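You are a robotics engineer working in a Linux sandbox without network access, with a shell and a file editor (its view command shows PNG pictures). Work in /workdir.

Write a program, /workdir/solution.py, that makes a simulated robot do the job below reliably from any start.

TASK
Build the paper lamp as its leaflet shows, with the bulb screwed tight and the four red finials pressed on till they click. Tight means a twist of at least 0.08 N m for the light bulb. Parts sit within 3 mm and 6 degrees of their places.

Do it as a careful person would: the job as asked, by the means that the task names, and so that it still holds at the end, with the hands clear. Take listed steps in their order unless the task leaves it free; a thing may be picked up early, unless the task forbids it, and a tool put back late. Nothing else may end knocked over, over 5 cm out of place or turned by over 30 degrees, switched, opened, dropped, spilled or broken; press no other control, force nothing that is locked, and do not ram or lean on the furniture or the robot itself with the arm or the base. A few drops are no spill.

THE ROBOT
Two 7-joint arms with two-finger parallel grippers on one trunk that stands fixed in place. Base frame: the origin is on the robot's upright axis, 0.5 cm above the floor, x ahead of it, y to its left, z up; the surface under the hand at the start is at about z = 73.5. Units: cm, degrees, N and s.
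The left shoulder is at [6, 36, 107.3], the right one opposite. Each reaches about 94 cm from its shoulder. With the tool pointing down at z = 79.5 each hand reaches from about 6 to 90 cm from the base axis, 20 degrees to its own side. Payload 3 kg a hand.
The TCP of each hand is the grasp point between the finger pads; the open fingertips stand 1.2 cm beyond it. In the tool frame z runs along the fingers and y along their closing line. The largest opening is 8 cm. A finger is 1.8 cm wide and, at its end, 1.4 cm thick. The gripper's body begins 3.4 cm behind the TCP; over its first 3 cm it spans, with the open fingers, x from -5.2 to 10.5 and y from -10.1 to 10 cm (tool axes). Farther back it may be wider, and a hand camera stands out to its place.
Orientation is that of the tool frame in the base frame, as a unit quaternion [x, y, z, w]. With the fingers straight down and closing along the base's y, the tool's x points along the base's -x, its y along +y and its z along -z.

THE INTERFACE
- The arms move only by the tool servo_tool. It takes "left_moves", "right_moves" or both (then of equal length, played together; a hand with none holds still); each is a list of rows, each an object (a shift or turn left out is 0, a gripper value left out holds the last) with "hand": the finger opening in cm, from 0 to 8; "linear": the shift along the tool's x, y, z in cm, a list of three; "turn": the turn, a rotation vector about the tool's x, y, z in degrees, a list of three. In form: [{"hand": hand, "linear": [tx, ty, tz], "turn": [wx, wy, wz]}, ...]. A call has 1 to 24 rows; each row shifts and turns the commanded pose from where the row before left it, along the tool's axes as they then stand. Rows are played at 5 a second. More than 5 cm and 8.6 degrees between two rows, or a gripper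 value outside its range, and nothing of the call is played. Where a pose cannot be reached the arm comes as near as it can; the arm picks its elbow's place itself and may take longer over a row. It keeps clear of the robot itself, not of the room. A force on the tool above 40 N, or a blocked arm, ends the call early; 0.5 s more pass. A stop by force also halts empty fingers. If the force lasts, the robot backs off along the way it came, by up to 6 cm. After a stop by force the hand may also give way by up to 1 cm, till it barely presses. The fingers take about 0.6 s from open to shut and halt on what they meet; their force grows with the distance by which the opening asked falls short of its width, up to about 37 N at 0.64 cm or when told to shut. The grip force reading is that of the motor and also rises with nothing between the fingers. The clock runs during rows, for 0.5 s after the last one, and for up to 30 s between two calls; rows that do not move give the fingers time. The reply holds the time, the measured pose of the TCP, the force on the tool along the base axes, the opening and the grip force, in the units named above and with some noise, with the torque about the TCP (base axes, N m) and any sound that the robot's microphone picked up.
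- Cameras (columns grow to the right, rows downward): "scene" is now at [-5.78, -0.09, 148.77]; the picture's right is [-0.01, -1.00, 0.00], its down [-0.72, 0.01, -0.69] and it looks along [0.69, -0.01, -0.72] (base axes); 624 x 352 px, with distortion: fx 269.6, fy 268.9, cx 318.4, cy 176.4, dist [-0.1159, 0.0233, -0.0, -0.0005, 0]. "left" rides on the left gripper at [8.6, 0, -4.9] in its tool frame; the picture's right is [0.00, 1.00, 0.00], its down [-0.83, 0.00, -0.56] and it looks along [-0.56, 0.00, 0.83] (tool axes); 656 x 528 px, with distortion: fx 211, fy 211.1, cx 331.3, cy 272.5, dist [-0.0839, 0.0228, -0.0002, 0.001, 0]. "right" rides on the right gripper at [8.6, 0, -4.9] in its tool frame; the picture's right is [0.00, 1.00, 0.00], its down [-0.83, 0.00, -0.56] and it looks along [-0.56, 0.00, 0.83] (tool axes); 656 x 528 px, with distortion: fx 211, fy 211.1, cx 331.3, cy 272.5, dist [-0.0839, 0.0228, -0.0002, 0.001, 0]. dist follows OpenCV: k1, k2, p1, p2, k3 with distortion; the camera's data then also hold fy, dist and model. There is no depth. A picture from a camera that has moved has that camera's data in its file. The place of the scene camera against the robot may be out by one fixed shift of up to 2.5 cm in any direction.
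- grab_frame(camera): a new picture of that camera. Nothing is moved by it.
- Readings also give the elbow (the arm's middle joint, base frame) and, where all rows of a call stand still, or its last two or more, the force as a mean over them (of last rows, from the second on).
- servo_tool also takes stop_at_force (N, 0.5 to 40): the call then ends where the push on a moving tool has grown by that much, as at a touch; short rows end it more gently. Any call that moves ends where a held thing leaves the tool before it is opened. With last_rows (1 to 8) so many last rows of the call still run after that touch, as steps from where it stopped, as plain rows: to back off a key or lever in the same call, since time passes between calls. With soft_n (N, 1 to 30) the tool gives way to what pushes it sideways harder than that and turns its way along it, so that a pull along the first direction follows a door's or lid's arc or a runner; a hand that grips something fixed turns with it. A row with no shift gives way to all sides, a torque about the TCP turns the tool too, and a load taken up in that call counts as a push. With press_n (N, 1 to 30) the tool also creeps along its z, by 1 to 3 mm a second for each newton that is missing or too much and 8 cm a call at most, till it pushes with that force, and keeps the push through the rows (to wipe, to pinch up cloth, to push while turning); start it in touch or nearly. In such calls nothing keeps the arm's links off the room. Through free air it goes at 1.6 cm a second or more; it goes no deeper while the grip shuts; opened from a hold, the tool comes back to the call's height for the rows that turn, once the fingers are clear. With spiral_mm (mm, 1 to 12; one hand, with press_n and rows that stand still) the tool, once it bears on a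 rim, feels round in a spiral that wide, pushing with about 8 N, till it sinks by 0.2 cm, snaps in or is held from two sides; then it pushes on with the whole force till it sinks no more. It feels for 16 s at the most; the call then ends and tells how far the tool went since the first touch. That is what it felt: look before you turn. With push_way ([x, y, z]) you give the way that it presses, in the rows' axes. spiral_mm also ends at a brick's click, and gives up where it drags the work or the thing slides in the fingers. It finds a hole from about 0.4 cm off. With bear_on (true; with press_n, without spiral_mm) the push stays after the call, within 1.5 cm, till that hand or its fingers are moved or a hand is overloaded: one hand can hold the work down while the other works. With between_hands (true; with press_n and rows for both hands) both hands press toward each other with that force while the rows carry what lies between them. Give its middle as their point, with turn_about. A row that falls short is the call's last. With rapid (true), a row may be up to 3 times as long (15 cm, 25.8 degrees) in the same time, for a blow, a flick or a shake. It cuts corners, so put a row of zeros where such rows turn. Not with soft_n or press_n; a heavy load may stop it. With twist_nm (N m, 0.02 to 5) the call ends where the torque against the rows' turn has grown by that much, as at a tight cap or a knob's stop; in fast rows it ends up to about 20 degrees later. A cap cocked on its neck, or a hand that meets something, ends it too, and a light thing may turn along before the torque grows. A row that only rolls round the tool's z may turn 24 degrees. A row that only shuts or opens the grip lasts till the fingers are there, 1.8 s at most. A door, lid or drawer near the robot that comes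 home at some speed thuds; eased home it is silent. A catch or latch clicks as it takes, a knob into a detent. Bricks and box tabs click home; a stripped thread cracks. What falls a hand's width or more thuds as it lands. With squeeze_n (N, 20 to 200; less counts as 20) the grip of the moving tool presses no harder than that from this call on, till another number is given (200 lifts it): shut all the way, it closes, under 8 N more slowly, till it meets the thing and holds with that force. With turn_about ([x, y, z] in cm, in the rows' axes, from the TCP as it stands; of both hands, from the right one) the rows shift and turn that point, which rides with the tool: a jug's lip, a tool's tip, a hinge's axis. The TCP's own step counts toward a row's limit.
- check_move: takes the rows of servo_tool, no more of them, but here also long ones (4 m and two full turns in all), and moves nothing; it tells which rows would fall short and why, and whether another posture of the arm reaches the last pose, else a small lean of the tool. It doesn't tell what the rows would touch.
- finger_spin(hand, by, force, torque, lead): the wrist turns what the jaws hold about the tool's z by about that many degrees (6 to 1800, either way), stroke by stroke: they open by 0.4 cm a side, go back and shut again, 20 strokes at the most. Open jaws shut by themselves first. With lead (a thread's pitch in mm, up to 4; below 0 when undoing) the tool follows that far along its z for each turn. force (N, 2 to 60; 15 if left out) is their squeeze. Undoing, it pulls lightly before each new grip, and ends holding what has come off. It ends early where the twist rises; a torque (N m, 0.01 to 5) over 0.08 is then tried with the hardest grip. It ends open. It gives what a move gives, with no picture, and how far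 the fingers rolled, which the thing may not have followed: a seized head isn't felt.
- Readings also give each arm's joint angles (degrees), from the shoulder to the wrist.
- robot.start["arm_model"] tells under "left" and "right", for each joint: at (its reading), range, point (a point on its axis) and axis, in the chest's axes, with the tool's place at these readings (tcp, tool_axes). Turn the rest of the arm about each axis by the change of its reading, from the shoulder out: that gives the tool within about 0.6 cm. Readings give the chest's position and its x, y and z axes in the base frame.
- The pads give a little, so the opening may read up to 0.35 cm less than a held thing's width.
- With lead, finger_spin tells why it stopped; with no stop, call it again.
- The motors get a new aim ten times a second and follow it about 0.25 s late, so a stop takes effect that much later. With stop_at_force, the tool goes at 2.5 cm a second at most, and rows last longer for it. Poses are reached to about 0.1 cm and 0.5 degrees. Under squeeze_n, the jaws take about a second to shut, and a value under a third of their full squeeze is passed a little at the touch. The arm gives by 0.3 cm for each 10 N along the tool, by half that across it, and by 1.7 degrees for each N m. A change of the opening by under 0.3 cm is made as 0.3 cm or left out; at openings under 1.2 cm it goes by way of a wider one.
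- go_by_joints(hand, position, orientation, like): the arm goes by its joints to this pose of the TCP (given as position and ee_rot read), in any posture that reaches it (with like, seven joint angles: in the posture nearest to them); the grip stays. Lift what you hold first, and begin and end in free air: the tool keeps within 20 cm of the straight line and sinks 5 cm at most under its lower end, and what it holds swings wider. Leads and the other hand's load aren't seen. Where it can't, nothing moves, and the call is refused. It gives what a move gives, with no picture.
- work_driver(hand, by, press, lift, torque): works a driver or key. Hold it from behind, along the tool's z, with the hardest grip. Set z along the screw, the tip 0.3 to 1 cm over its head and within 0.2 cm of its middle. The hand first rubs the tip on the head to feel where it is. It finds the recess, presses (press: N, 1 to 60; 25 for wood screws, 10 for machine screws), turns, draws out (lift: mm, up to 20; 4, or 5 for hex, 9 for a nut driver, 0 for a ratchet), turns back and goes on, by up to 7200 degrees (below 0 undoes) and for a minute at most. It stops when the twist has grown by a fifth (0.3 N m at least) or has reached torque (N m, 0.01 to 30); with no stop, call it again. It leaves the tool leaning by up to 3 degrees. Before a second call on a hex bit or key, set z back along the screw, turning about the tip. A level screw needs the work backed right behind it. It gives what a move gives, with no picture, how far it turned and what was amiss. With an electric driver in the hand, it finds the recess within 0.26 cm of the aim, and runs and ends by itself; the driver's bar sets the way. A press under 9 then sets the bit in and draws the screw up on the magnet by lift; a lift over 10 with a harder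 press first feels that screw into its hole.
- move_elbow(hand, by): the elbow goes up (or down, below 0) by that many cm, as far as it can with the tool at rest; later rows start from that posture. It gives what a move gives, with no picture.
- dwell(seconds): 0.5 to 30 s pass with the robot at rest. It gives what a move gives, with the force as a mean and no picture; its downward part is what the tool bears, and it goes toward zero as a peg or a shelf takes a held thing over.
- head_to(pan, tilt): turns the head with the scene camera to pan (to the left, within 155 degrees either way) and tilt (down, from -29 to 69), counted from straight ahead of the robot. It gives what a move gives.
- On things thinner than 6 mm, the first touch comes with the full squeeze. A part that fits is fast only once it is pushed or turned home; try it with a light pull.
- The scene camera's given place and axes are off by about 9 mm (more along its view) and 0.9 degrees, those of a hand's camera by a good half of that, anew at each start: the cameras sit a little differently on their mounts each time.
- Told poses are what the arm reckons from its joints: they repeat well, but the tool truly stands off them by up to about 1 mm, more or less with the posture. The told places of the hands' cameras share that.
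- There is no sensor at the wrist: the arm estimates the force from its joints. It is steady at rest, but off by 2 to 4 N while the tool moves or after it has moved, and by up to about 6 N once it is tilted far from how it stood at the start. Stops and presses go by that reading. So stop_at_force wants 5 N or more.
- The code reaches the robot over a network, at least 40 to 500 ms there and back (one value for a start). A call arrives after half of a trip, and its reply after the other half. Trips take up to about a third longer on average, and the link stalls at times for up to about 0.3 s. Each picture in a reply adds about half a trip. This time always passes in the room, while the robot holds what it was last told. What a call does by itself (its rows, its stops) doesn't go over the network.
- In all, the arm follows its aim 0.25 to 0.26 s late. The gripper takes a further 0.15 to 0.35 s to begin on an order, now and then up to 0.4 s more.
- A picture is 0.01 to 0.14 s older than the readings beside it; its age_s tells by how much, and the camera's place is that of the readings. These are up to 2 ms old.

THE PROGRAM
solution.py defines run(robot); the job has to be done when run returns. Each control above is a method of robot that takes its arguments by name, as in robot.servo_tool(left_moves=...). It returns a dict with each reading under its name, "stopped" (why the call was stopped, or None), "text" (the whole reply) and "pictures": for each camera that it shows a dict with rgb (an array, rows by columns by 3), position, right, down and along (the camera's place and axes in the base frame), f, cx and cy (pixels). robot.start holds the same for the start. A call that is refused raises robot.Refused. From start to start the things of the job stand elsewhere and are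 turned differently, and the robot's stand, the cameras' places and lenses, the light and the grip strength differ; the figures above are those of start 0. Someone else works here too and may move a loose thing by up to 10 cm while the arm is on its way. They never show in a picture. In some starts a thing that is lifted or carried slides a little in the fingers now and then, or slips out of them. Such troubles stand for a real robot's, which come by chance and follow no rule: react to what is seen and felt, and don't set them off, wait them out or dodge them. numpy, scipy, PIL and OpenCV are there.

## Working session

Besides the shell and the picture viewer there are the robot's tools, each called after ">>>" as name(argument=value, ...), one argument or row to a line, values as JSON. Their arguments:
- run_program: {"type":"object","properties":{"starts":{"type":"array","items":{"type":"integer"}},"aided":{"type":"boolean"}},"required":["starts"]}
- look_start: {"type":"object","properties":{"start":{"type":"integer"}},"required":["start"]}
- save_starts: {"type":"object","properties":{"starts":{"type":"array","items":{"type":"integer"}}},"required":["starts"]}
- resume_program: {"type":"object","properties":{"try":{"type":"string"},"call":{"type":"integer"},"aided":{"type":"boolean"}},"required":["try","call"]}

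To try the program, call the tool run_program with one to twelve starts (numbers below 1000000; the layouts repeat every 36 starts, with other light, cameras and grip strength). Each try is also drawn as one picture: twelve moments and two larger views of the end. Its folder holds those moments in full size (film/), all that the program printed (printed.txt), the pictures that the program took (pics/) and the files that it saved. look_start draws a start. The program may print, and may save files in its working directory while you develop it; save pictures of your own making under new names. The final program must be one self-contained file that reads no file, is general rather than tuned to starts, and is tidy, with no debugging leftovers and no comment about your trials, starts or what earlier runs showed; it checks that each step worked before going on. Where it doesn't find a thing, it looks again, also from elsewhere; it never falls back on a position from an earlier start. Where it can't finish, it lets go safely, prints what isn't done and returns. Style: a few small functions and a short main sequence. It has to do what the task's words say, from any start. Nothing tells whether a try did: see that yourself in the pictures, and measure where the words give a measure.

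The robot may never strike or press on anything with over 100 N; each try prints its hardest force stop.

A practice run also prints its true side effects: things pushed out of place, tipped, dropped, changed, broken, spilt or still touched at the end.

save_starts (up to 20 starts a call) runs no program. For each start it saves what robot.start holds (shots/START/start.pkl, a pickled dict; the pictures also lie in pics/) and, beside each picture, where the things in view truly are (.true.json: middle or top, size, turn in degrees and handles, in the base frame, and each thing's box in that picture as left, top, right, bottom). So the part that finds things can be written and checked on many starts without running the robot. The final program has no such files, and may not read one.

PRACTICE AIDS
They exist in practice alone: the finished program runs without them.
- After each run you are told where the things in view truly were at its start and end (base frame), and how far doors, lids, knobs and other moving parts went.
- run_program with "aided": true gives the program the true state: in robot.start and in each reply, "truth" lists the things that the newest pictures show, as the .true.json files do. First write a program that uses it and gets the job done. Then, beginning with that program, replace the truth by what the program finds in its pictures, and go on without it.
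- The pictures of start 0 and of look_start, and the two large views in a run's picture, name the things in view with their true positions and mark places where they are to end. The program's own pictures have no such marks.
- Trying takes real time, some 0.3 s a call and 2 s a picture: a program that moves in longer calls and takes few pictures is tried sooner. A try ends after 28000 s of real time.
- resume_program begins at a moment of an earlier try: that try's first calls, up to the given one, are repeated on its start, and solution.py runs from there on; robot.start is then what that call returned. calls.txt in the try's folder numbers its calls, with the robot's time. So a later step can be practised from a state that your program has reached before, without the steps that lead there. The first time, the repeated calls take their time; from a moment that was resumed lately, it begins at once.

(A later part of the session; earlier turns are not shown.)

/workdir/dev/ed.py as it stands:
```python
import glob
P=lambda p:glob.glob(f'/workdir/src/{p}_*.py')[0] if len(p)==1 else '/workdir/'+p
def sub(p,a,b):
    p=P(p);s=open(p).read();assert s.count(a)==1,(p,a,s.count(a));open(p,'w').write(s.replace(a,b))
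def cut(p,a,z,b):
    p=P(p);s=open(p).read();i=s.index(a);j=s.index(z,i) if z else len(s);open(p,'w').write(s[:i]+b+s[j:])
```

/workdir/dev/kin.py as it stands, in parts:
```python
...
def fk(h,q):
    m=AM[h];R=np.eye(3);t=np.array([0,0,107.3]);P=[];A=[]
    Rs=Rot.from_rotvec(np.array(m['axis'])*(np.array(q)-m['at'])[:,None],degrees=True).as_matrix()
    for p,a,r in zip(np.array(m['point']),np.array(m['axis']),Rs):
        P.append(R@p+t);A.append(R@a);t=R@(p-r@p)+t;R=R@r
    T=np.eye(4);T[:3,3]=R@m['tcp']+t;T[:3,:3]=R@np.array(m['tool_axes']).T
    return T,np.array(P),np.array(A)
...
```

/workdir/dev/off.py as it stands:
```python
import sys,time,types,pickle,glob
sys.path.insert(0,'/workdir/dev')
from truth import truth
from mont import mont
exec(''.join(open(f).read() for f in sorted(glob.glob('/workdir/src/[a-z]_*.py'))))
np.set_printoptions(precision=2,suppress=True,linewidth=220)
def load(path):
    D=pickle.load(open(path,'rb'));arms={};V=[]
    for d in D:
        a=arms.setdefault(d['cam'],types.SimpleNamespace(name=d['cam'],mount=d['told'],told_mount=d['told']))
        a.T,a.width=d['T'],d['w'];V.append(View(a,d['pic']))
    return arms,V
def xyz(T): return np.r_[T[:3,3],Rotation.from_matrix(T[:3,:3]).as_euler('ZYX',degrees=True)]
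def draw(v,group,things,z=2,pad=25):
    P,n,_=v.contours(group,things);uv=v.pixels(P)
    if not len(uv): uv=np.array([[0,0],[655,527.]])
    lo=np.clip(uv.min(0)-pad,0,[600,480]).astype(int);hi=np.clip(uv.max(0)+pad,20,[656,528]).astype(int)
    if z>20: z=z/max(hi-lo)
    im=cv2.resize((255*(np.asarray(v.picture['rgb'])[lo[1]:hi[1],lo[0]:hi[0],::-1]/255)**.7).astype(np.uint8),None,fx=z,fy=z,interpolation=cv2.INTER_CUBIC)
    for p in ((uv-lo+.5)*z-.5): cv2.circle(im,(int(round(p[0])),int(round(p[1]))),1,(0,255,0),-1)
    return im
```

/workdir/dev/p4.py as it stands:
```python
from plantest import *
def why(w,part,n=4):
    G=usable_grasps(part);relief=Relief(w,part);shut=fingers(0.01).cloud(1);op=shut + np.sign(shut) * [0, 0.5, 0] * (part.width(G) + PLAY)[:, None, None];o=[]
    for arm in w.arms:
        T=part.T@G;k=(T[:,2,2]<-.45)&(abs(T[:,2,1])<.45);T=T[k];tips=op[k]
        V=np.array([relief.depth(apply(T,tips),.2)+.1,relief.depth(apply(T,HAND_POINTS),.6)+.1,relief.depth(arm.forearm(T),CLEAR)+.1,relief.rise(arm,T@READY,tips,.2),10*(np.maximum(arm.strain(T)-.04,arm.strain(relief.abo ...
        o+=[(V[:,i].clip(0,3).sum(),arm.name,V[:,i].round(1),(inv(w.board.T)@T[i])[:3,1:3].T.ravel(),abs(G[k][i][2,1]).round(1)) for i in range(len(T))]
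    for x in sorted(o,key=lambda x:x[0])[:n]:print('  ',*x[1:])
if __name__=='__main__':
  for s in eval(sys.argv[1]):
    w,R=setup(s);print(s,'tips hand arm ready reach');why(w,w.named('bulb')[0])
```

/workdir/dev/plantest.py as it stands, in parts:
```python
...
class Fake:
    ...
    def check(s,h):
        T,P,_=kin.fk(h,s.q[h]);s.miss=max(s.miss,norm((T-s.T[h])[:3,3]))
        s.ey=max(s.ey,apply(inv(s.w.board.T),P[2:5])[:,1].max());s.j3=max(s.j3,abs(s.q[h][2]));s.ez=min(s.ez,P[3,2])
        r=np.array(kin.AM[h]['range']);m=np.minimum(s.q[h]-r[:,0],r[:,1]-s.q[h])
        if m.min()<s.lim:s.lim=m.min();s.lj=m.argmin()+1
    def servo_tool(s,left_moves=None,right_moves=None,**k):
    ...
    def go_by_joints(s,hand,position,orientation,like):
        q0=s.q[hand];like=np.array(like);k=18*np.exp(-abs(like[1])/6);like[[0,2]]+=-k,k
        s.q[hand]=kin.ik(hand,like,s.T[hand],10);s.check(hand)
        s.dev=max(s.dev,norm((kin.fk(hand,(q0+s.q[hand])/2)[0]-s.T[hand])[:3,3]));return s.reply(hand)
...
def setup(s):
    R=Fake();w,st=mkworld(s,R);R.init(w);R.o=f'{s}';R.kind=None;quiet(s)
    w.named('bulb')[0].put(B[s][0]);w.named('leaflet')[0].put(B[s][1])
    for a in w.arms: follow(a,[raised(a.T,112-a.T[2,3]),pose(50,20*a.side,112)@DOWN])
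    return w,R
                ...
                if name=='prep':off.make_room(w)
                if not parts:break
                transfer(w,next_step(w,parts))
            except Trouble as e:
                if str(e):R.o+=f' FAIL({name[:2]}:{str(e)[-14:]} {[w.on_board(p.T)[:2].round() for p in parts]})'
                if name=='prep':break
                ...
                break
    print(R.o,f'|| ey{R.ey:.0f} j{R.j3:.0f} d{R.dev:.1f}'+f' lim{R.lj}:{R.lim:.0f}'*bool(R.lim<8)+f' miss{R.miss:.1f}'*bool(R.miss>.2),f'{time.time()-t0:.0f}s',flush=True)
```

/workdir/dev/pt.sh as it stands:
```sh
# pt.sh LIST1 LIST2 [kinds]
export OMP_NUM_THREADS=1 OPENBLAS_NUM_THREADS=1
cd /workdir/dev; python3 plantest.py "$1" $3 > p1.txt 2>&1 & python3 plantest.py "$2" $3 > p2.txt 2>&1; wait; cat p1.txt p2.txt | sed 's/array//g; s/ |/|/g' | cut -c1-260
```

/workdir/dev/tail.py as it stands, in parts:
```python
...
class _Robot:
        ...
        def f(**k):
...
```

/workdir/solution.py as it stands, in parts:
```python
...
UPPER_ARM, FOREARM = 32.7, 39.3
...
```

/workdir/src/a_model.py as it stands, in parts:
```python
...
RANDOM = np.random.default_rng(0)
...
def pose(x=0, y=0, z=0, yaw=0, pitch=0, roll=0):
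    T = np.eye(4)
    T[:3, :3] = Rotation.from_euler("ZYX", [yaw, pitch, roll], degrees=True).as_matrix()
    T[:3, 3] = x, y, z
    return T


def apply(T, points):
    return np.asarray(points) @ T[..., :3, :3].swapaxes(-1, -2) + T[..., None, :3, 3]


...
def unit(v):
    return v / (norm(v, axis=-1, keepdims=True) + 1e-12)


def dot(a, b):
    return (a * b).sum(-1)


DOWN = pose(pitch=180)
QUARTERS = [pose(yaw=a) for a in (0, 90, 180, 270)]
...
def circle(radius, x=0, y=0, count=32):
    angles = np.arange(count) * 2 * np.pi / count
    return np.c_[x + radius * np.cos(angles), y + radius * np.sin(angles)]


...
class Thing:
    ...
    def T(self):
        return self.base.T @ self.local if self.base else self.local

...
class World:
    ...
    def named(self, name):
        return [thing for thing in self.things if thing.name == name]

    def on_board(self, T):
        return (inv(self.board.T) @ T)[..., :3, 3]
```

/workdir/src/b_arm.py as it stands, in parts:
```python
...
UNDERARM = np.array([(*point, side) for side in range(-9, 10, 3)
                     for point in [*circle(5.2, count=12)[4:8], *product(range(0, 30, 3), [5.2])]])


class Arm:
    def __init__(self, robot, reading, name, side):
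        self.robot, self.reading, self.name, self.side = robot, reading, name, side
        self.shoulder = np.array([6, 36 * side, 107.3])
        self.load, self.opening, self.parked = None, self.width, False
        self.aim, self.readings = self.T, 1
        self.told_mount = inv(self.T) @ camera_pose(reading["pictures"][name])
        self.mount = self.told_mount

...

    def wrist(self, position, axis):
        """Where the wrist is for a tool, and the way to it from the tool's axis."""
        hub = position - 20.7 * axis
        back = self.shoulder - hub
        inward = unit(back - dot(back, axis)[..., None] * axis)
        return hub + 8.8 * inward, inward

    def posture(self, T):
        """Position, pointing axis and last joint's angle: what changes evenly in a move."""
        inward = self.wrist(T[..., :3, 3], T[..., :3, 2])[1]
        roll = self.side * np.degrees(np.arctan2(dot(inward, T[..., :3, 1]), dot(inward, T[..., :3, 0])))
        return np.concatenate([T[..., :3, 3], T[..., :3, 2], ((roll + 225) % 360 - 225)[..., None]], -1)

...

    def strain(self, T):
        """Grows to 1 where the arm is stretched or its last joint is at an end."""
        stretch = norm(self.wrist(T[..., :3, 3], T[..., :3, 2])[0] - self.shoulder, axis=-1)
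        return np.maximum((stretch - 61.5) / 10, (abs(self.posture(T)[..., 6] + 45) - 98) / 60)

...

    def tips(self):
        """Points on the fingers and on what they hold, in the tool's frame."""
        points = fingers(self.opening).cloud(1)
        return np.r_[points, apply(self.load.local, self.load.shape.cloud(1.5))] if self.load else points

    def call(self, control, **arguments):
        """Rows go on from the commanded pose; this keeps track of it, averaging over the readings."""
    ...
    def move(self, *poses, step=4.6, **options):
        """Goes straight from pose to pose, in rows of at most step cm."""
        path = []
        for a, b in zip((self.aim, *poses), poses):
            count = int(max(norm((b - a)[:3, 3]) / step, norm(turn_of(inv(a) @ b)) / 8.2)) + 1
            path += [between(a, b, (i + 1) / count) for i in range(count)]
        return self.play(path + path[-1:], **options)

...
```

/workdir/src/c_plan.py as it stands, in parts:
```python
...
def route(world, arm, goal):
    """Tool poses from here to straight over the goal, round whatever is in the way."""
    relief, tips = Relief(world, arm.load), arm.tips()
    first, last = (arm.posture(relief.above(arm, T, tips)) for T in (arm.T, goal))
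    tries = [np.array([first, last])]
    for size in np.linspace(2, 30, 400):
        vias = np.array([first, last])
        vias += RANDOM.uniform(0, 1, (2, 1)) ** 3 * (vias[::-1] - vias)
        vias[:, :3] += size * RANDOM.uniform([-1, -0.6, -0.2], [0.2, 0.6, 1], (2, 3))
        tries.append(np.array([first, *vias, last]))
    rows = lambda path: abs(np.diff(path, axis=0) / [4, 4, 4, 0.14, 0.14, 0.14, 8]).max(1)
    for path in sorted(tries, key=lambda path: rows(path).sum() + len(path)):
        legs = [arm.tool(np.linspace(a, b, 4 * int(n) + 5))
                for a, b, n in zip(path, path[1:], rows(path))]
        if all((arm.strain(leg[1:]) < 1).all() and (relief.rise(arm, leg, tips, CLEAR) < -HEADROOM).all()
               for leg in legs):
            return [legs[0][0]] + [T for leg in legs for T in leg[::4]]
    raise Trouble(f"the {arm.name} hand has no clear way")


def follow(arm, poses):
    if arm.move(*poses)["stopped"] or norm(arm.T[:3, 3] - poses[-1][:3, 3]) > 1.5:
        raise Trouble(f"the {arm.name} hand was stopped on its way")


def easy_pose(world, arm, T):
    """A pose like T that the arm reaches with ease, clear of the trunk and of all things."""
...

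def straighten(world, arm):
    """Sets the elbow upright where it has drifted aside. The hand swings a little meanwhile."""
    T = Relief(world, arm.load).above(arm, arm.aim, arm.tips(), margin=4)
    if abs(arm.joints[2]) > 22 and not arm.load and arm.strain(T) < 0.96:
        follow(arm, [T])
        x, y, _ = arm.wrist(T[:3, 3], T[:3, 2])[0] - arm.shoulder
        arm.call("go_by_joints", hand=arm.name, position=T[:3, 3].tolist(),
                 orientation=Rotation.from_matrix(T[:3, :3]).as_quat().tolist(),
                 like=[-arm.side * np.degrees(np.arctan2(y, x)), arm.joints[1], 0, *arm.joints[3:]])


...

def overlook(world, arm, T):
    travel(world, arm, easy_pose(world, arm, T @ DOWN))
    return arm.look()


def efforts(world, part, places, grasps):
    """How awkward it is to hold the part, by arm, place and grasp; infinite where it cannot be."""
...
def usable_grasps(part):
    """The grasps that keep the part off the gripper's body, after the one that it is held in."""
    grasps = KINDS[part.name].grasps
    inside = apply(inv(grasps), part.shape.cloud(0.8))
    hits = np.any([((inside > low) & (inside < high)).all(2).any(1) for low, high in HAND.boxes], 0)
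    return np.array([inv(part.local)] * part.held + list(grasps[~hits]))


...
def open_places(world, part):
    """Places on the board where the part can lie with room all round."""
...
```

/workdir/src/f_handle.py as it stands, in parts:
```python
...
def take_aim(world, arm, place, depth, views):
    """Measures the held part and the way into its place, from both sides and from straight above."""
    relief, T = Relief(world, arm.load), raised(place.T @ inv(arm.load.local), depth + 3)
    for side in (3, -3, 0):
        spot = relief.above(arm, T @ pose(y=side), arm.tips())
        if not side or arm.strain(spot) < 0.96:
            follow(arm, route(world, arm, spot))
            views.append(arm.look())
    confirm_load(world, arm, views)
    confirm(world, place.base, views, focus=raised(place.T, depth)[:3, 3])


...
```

```bash
cd /workdir/dev; python3 - <<'E'
from ed import *
sub('dev/plantest.py','''        if m.min()<s.lim''','''        if (m.min()<0 or s.miss>.3 or s.j3>90) and not hasattr(s,'bad'):
            import traceback;s.bad=1;s.o+=f" !{[f.name for f in traceback.extract_stack()][3:-1]}{s.q[h].round()}{s.T[h][:3,3].round()}{s.T[h][:3,2]}".replace("', '",'>').replace('follow>move>play>call>','').replace('  ',' ');raise KeyboardInterrupt
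        if m.min()<s.lim''')
sub('dev/plantest.py','''            except Trouble as e:
''','''            except KeyboardInterrupt:break
            except Trouble as e:
''')
sub('dev/plantest.py','''                if not parts:break
''','''                if not parts or hasattr(R,'bad'):break
''')
E
sh pt.sh "[5,17,19,20]" "[22,23,29]" | sed 's/||.*//'
```

```text
5|bu l15/62s20 !['insert>travel>servo_tool'][ -11.  20.  28. 128. 110.  5. -209.][61. 24. 87.][ 0.5 -0.36 -0.79]
17|bu l13s20* l36/40|po l0 l0 l0 l0|pa r20 r20 r0 r0|fr l0|fi l0 l0 r0
19|bu l16/60 !['insert>travel>servo_tool'][ 55. 36. -36. 113. -99. 13. 120.][67. 13. 86.][ 0.74 0.19 -0.64]
20|bu l34/40 !['insert>travel>servo_tool'][ 19.  15.  -4. 130. 132.  -1. -222.][58. 30. 89.][ 0.55 -0.11 -0.83]
22|bu l26/50|po l0 l0 l0 l0|pa r10 r0 r0 r0|fr l0|fi r20 !['insert>travel>servo_tool'][ 19.  14.  36. 117. 157. -35. -149.][39. -1. 97.][ 0.26 0.2 -0.95]
23|bu r2s77* r36/40 !['screw_tight>reach>travel>servo_tool'][ 16.  45.  40.  89. 131. -41. -156.][54. 3. 90.][ 0.31 0.2 -0.93]
29|bu r10s40* r26/50|po l0 l0 l0 l0|pa r0 r0 r0 r0|fr l0|fi r0 r0 FAIL(fi:al to its seat [([10.,  4.])])
```

```bash
cd /workdir/dev; python3 - <<'E'
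from ed import *
cut('b','    def strain(','    def tips(','''    def limb(self, T):
        """The wrist and the upright elbow for tool poses T, and the axis of the wrist's hinge."""
        wrist, inward = self.wrist(T[..., :3, 3], T[..., :3, 2])
        out = wrist - self.shoulder
        span = norm(out, axis=-1, keepdims=True)
        along = ((span ** 2 + UPPER_ARM ** 2 - FOREARM ** 2) / (2 * span)).clip(-UPPER_ARM, UPPER_ARM)
        elbow = self.shoulder + along * unit(out) + np.sqrt(UPPER_ARM ** 2 - along ** 2) * across(UP, out)
        return wrist, elbow, np.cross(T[..., :3, 2], inward)

    def strain(self, T):
        """Grows to 1 where the arm is stretched or folded, its wrist straight or its last joint at an end."""
        wrist, elbow, hinge = self.limb(T)
        stretch = norm(wrist - self.shoulder, axis=-1)
        bend = -dot(T[..., :3, 2], across(UP, wrist - elbow))
        roll = abs(self.posture(T)[..., 6] + 45) + 40 * abs(hinge[..., 2])
        return np.max([(abs(stretch - 50) - 11.5) / 10, (0.85 - bend) / 0.4, (roll - 98) / 60], 0)

    def forearm(self, T):
        """Points under the wrist and the forearm, and round the elbow."""
        wrist, elbow, hinge = self.limb(T)
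        back = unit(elbow - 8 * UP - wrist)
        under = wrist[..., None, :] + UNDERARM @ np.stack([back, unit(np.cross(back, hinge)), hinge], -2)
        return np.concatenate([under, elbow[..., None, :] + np.c_[circle(9, count=12), [0] * 12]], -2)

''')
sub('b','''        back = self.shoulder - hub
        inward = unit(back - dot(back, axis)[..., None] * axis)
''','''        inward = across(self.shoulder - hub, axis)
''')
sub('a','''DOWN = pose(pitch=180)''','''def across(v, axis):
    """The direction nearest to v that is square to the axis."""
    return unit(v - dot(v, unit(axis))[..., None] * unit(axis))


UP = np.array([0, 0, 1])
DOWN = pose(pitch=180)''')
E
python3 - <<'E'
from plantest import *
w,R=setup(26)
for q in([-107.0, 24.1, 117.0, 133.6, -25.0, 60.0, -66.6],[-123.1, 27.9, 131.3, 140.3, -24.6, 61.0, -45.2]):print(apply(inv(w.board.T),kin.fk('left',q)[1][2:5]).ravel(),kin.fk('left',q)[2][3])
a=w.arms[0]
for q in([0,20,0,110,0,55,0],[0,20,0,110,0,15,0],[0,-30,0,160,0,60,0],[0,50,0,50,0,15,0]):
    T=kin.fk('left',q)[0];wr,e,h=a.limb(T);print(q,-dot(T[:3,2],across(UP,wr-e)).round(2),norm(wr-a.shoulder).round(),a.strain(T).round(2))
E
sh pt.sh "range(0,18)" "range(18,36)" | sed 's/ [0-9]*s$//; s/\b\([lr]\)0\b/\1/g; s/ to its seat//'
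```

```text
[-54.47  48.24  61.14 -46.45  47.12  62.67 -11.39  34.57  50.16] [ 0.2   0.91 -0.36]
[-58.77  48.29  60.23 -50.96  47.64  62.77 -15.48  35.71  50.85] [ 0.19  0.92 -0.35]
[0, 20, 0, 110, 0, 55, 0] 0.92 54.0 -0.18
[0, 20, 0, 110, 0, 15, 0] 0.45 54.0 0.99
[0, -30, 0, 160, 0, 60, 0] 0.95 29.0 0.93
[0, 50, 0, 50, 0, 15, 0] 0.45 70.0 0.99
0|bu l17/60|po l l l l|pa r10 r10 r10 r10|fr l|fi r10 l r10 FAIL(fi:al [([ 13., -18.])])|| ey48 j41 d1.1
1|bu r36/40|po l10 l l l|pa l20 r20 r10 r|fr l|fi r10 r20 r10 r|| ey41 j54 d1.8
2|bu l53/28s20|po l l l l|pa r10 r r r|fr l10|fi l r10 r r20|| ey41 j32 d0.7
3|bu l24s20* r47/36s20|po l10 l l l|pa l10 r20 r10* l r10|fr l10|fi l10 r40 r10|| ey40 j49 d1.1
4|bu l37/30|po l l l l|pa l10 r r10 r|fr l10|fi l10 r10 r10 FAIL(fi:al [([ -3., -11.])])|| ey43 j52 d1.8
5|bu l24/53s20 FAIL(bu:s no clear way [([ 3., 34.])])|po l l l l|pa l20 r r10 r|fr l10|fi r10 r10 r10 r|| ey43 j42 d1.4
6|bu l28/53s20|po l10 l20 l10 l10|pa r10 r10 r r|fr l|fi r10 r10 r r|| ey50 j52 d1.7
7|bu r15/62s20|po l10 l l l|pa l20 r r10 r|fr l|fi r10 l r r10|| ey43 j42 d1.2
8 FAIL(bu:lb [([24., 27.])])|po r10 l20 l10 l|pa r r r r|fr l|fi l10 r10 r r20|| ey43 j33 d0.6
9|bu l6* l36/40|po l30 l10 l10 l|pa r20* l40 r10 r20 r10|fr l|fi r20 r30 r FAIL(fi:al [([ -3., -10.])])|| ey48 j49 d1.1
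10|bu r15/62s20|po l l l l|pa l20 r10 r r|fr l10|fi l r10 r20 FAIL(fi:al [([ -1., -10.])])|| ey40 j40 d1.3
11|bu l47/20|po l l l l|pa r10 r r r|fr l10|fi l r10|| ey43 j48 d0.7
12 FAIL(bu:lb [([19., 35.])])|po l20 l30 l10 l10|pa r20 r10 r r|fr l|fi r20 r10 r10 FAIL(fi:al to its seat [([  9., -10.])])|| ey43 j38 d0.8
13|bu l27/53s20|po r10 l l l|pa r10 r r r|fr l|fi r r10 r10 r10|| ey46 j39 d0.7
14|bu r36/40|po l10 l l l|pa l10 r10 r20 r10|fr l10|fi r20 l r r|| ey42 j46 d1.3
15|bu r37/40|po l10 l l l|pa r20 r r10 r|fr l|fi l20 l10 r r10|| ey45 j52 d1.8
16|bu r36/40|po r10 l20 l l|pa r10 r r r|fr l|fi l10 r20 r20 FAIL(fi:al [([14., -3.])])|| ey43 j43 d1.5
17 FAIL(bu:lb [([ 1., 18.])])|po l l l l|pa r20 r10 r r|fr l10|fi l r r|| ey43 j37 d0.6
18|bu l27/50|po l l l l|pa l10 r10 r20 r10|fr l10|fi l l r10|| ey41 j42 d1.2
19|bu l6* l36/40|po l l l l|pa l10 r10 r20 r|fr l10|fi r10 l r r10|| ey41 j40 d1.0
20|bu l16/13* l47/36s20 FAIL(bu:s no clear way [([-9., 18.])])|po l10 l l l|pa l10 r20 r30* l r20* r30|fr l10|fi l10 r* l r10 r20|| ey40 j51 d1.4
21|bu r12s20* l36/40|po l20 l20 l20 l10|pa r10 r r10 r|fr l|fi r10 r10 r r|| ey48 j51 d1.4
22|bu l26/50|po l l l l|pa l10 r r r|fr l20|fi l10 l r20 r20|| ey49 j36 d0.7 lim7:8
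23|bu r1s77* r47/36s20 FAIL(bu:s no clear way [([ -8., -31.])])|po l l l l|pa r10 r r r|fr l10|fi l50 r10 r|| ey41 j45 d1.7
24|bu r47/20|po l20* r20 l10* r10 l10 l20|pa r10* r30 r10 r10 r|fr l10|fi r20 r10 r r|| ey55 j41 d1.2
25|bu r3* r46/30|po l l l l|pa l10 r10 r20 r|fr l10|fi l l l r|| ey42 j39 d1.1
26 FAIL(bu:lb [([15., 29.])])|po l l l l|pa r10 r r r|fr l10|fi r30 r10 r10 r10|| ey42 j29 d0.6
27|bu r47/30|po l20 l10 l10 l10|pa r10 r r r|fr l|fi r r10 l10 r10|| ey41 j55 d2.2
28|bu l3* l27/50|po l l l l|pa r r r r|fr l10|fi l20 r20 r10|| ey45 j34 d0.8
29|bu r10s40* r18/62s20|po l l l l|pa r r r r|fr l|fi r10 r FAIL(fi:al [([10.,  4.])])|| ey42 j49 d1.9
30|bu r38/44s20|po l10 l l l|pa l20 r10 r20 r10|fr l10|fi l10 r30 r10 r10|| ey41 j51 d1.1
31|bu r36/40|po r l40 l10 l10|pa r r r r|fr l|fi r20 r20 r10 r20|| ey49 j33 d0.8
32|bu r17/60 !['pick>reach>move>play>call>servo_tool'][ 38. 31. 12. 123. -48. 31. 119.][42. 6. 79.][ 0.26 -0.14 -0.96]|| ey39 j19 d0.0 lim7:0
33|bu l28/53s20|po r l30 l10 l10|pa r r r r|fr l|fi r10 r10 r10 r|| ey50 j36 d0.7 lim7:8
34|bu l15/62s20|po l10 l20 l10 l10|pa r10 r r r|fr l|fi l10 r10 r10|| ey45 j37 d0.9
35|bu r3* r36/40|po l l10 l l|pa r10 r10 r r|fr l|fi l r10 r10 r|| ey43 j54 d2.3
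```

```bash
cd /workdir/dev; python3 - <<'E'
from ed import *
sub('b','(0.85 - bend) / 0.4','(0.62 - bend) / 0.2')
sub('b','40 * abs(hinge[..., 2])','30 * abs(hinge[..., 2]) / bend.clip(0.1)')
sub('dev/plantest.py',"        s.ey=max(s.ey,apply(inv(s.w.board.T),P[2:5])[:,1].max());","""        ey=apply(inv(s.w.board.T),P[2:5])[:,1]
        if ey.max()>max(s.ey,46.5):
            import traceback;s.eo=f" {'>'.join([f.name for f in traceback.extract_stack()][3:-6])}{s.q[h][:3].round()}{ey.round()} tcp{s.w.on_board(s.T[h]).round()} sh{apply(inv(s.w.board.T),P[:1])[0,1]:.0f}".replace('  ',' ')
        s.ey=max(s.ey,ey.max());""")
sub('dev/plantest.py',"d{R.dev:.1f}'","d{R.dev:.1f}'+getattr(R,'eo','')")
E
sh pt.sh "[0,6,9,21,32]" "[22,24,31,33,34]" | sed 's/|.*||//'
```

```text
0 ey48 j41 d1.1 pick[-25. 43. 17.][48. 48. 44.] tcp[ 2. 41. 1.] sh42 17s
6 ey50 j52 d1.7 insert>take_aim[-14. 64. 52.][50. 44. 21.] tcp[-7. 4. 12.] sh43 16s
9 ey47 j44 d1.1 pick>reach>travel[-18. 43. 23.][47. 45. 38.] tcp[12. 28. 20.] sh43 22s
21 ey46 j43 d1.4 19s
32 ey40 j47 d1.2 18s
22 ey44 j34 d0.7 lim7:8 15s
24 ey50 j46 d1.6 pick[-10. 38. 17.][50. 48. 42.] tcp[-8. 39. 4.] sh46 17s
31 ey49 j41 d1.0 pick>reach>travel[-3. 48. 29.][49. 47. 41.] tcp[12. 29. 20.] sh43 16s
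33 ey50 j33 d0.7 pick>reach>travel[-4. 47. 33.][50. 47. 39.] tcp[12. 28. 20.] sh43 lim7:8 17s
34 ey45 j36 d1.0 14s
```

```bash
cd /workdir/dev; python3 - <<'E'
from ed import *
cut('b','    def wrist(','    def tips(','''    def limb(self, position, axis):
        """How the arm stands, with its elbow upright, for a tool's position and pointing axis."""
        hub, bend = position - 20.7 * axis, 1
        back = self.shoulder - hub + 20 * UP
        for _ in range(3):
            inward = across(back, axis)
            wrist = hub + 8.8 * inward
            out = wrist - self.shoulder
            span = norm(out, axis=-1, keepdims=True)
            along = ((span ** 2 + UPPER_ARM ** 2 - FOREARM ** 2) / (2 * span)).clip(-UPPER_ARM, UPPER_ARM)
            elbow = self.shoulder + along * unit(out) + np.sqrt(UPPER_ARM ** 2 - along ** 2) * across(UP, out)
            over = across(UP + unit(out * [1, 1, 0]), elbow - wrist)
            back, bend = unit(elbow - wrist) + 0.2 * over, np.minimum(bend, -dot(axis, over))
        return Limb(wrist, elbow, inward, span[..., 0], bend)

    def posture(self, T):
        """Position, pointing axis and last joint's angle: what changes evenly in a move."""
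        inward = self.limb(T[..., :3, 3], T[..., :3, 2]).inward
        roll = self.side * np.degrees(np.arctan2(dot(inward, T[..., :3, 1]), dot(inward, T[..., :3, 0])))
        return np.concatenate([T[..., :3, 3], T[..., :3, 2], ((roll + 225) % 360 - 225)[..., None]], -1)

    def tool(self, posture):
        position, axis = posture[..., :3], unit(posture[..., 3:6])
        inward, roll = self.limb(position, axis).inward, np.radians(self.side * posture[..., 6:])
        x = np.cos(roll) * inward - np.sin(roll) * np.cross(axis, inward)
        T = np.tile(np.eye(4), (*x.shape[:-1], 1, 1))
        T[..., :3, :] = np.stack([x, np.cross(axis, x), axis, position], -1)
        return T

    def strain(self, T):
        """Grows to 1 where the arm is stretched or folded, its wrist straight or its last joint at an end."""
        limb, roll = self.limb(T[..., :3, 3], T[..., :3, 2]), self.posture(T)[..., 6]
        return np.max([(abs(limb.span - 50) - 11.5) / 10, (0.62 - limb.bend) / 0.2, (abs(roll + 45) - 95) / 60], 0)

    def forearm(self, T):
        """Points under the wrist and the forearm, and round the elbow."""
        wrist, elbow, inward, _, _ = self.limb(T[..., :3, 3], T[..., :3, 2])
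        back, hinge = unit(elbow - 8 * UP - wrist), np.cross(T[..., :3, 2], inward)
        under = wrist[..., None, :] + UNDERARM @ np.stack([back, unit(np.cross(back, hinge)), hinge], -2)
        return np.concatenate([under, elbow[..., None, :] + np.c_[circle(10.5, count=12), [0] * 12]], -2)

''')
sub('b','class Arm:','Limb = namedtuple("Limb", "wrist elbow inward span bend")    # inward: from the tool\'s axis to the wrist\n\n\nclass Arm:')
sub('b','[5.2])]])\n\n\nLimb','[5.2])]])\nLimb')
cut('c','def straighten(','def overlook(','''def straighten(arm):
    """Sets the elbow upright, or a little inward, where it has drifted aside."""
    _, lift, twist, *others = arm.joints
    wanted = -10 * np.sign(lift)
    if abs(twist - wanted) * min(abs(lift) / 20, 1) > 18:
        x, y, _ = arm.limb(arm.aim[:3, 3], arm.aim[:3, 2]).wrist - arm.shoulder
        arm.call("go_by_joints", hand=arm.name, position=arm.aim[:3, 3].tolist(),
                 orientation=Rotation.from_matrix(arm.aim[:3, :3]).as_quat().tolist(),
                 like=[-arm.side * np.degrees(np.arctan2(y, x)) - wanted / 2, lift, wanted, *others])


def go(world, arm, goal):
    poses = route(world, arm, goal)
    for stretch in np.array_split(poses, len(poses) // 9 + 1):
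        follow(arm, stretch)
        straighten(arm)


def park(world, arm):
    """Takes a hand to its end of the board."""
    go(world, arm, easy_pose(world, arm, world.board.T @ pose(-2, 42 * arm.side, 32, 90 * arm.side) @ DOWN))
    arm.parked = True


def travel(world, arm, goal):
    """Takes the hand to the clear place over the goal, with the other hand out of its way."""
    for other in world.arms:
        if other is not arm and not other.parked:
            park(world, other)
    arm.parked = False
    go(world, arm, goal)


''')
sub('f','follow(arm, route(world, arm, spot))','go(world, arm, spot)')
sub('c','''        tries.append(np.array([first, *vias, last]))
''','''        vias[:, 3:6] = unit(vias[:, 3:6] - size / 5 * RANDOM.uniform(0, 1, (2, 1)) ** 3 * UP)
        tries.append(np.array([first, *vias, last]))
''')
sub('c','return [legs[0][0]] + [T for leg in legs for T in leg[::4]]','return [legs[0][0]] + [T for leg in legs for T in leg[4::4]]')
sub('dev/plantest.py',"like[[0,2]]+=-k,k","like[[0,2]]+=-k,k;s.n+=1")
sub('dev/plantest.py',"s.dev=0","s.dev=0;s.n=0")
sub('dev/plantest.py',"d{R.dev:.1f}'","d{R.dev:.1f} n{R.n}'")
E
cat > p5.py <<'E'
from plantest import *
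from p4 import why
for s in (8,12,26):
    w,R=setup(s);b=w.named('bulb')[0];p=w.named('post')[3];P=open_places(w,p);G=usable_grasps(p);c=efforts(w,p,[p]+P,G)
    print(s,len(P),len(G),'rack',[int(round(np.degrees(np.arccos(-g[2,2])))) for g in G[np.isfinite(c[0,0])]],'lying',sorted(set(int(round(np.degrees(np.arccos(-g[2,2])))) for g in G[np.isfinite(c[0,1:]).any(0)])),np.isfinite(c[0,1:]).any(1).sum())
w,R=setup(17);why(w,w.named('bulb')[0])
E
python3 p5.py; sh pt.sh "[0,5,6,9,17,20]" "[22,23,24,31,32,33]" | sed 's/ [0-9]*s$//; s/\b\([lr]\)0\b/\1/g; s/ to its seat//'
```

```text
8 19 52 rack [40, 30, 20, 10, 0, 10, 20, 10, 0, 0, 10, 20, 30, 40, 0, 10, 20] lying [] 0
12 7 52 rack [50, 40, 30, 20, 10, 0, 10, 30, 20, 10, 0, 0, 10, 20, 30, 40, 50, 0, 10, 20, 30] lying [] 0
26 3 52 rack [60, 50, 40, 30, 20, 10, 0, 10, 20, 10, 0, 10, 20, 30, 40, 0, 10, 20, 30, 40, 50, 60, 40, 30, 20, 10, 0, 10, 20] lying [] 0
   left [0. 0. 0. 0. 0.] [ 0.07  0.99 -0.14  0.16 -0.15 -0.97] 0.6
   left [0. 0. 0. 0. 0.] [ 0.02  1.    0.05  0.17  0.04 -0.98] 0.6
   left [0. 0. 0. 0. 0.] [ 0.41  0.91 -0.08  0.16 -0.15 -0.97] 0.3
   left [0. 0. 0. 0. 0.] [ 0.8  -0.6   0.03  0.31  0.37 -0.87] 1.0
0|bu l17/60|po l l l l|pa r10 r10 r10 r10|fr l|fi r10 l r FAIL(fi:al [([ 13., -18.])])|| ey45 j33 d0.6 n8
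5|bu l28/53s20|po l l l l|pa l20 r r10 r|fr l|fi r10 r10 r r|| ey44 j41 d0.8 n13
6|bu l28/53s20|po l10 l20 l10 l10|pa r10 r10 r r|fr l|fi r10 r r r|| ey44 j42 d0.8 n17
9|bu r27/53s20|po l30 l10 l10 l|pa r20 r20 r10 FAIL(pa:el [([  6., -33.])])|fr l|fi r20 r30 r FAIL(fi:al to its seat [([ -3., -10.])])|| ey45 j36 d0.6 n10
17|bu l13s20* l36/40|po l l l l|pa r20 r20 r r|fr l|fi l r r|| ey42 j42 d0.8 n8
20|bu l8/5s20* l28/53s20|po l10 l l l|pa l10 r30 FAIL(pa:el [([  6., -28.]), ([  6., -33.])])|fr l|fi l10 r* l r10 r20|| ey40 j40 d0.7 n11
22|bu r26/50|po l l l l|pa l10 r r r|fr l20|fi l40 l r20 r10|| ey47 j38 d1.0 n10 pick>reach>travel>park>go[ 49. -19. -33.][47. 44. 27.] tcp[ 5. 22. 28.] sh38
23|bu r2s77* l38/44s20|po l l l l|pa r10 r r r|fr l10|fi l50 r10 r|| ey42 j51 d1.0 n14
24|bu r47/20|po l20* r20 l10* r10 l10 l20|pa r10* r30 r10 r10 r|fr l10|fi r20 r10 r FAIL(fi:al [([  4., -11.])])|| ey49 j43 d0.9 n19 pick>reach>travel>go[-7. 37. 15.][49. 48. 41.] tcp[-8. 39. 4.] sh46
31|bu r36/40|po r l40 l10 l10|pa r r r r|fr l|fi l20 r10 r20 FAIL(fi:al [([  3., -12.])])|| ey46 j36 d1.0 n13
32|bu r27/50|po l l l l|pa l10 r10 r r|fr l|fi l r10 r10 r10|| ey39 j49 d1.1 n14
33|bu l28/53s20|po r l30 l10 l10|pa r10 r r r|fr l|fi r10 r10 r10 r|| ey44 j42 d1.0 n11
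```

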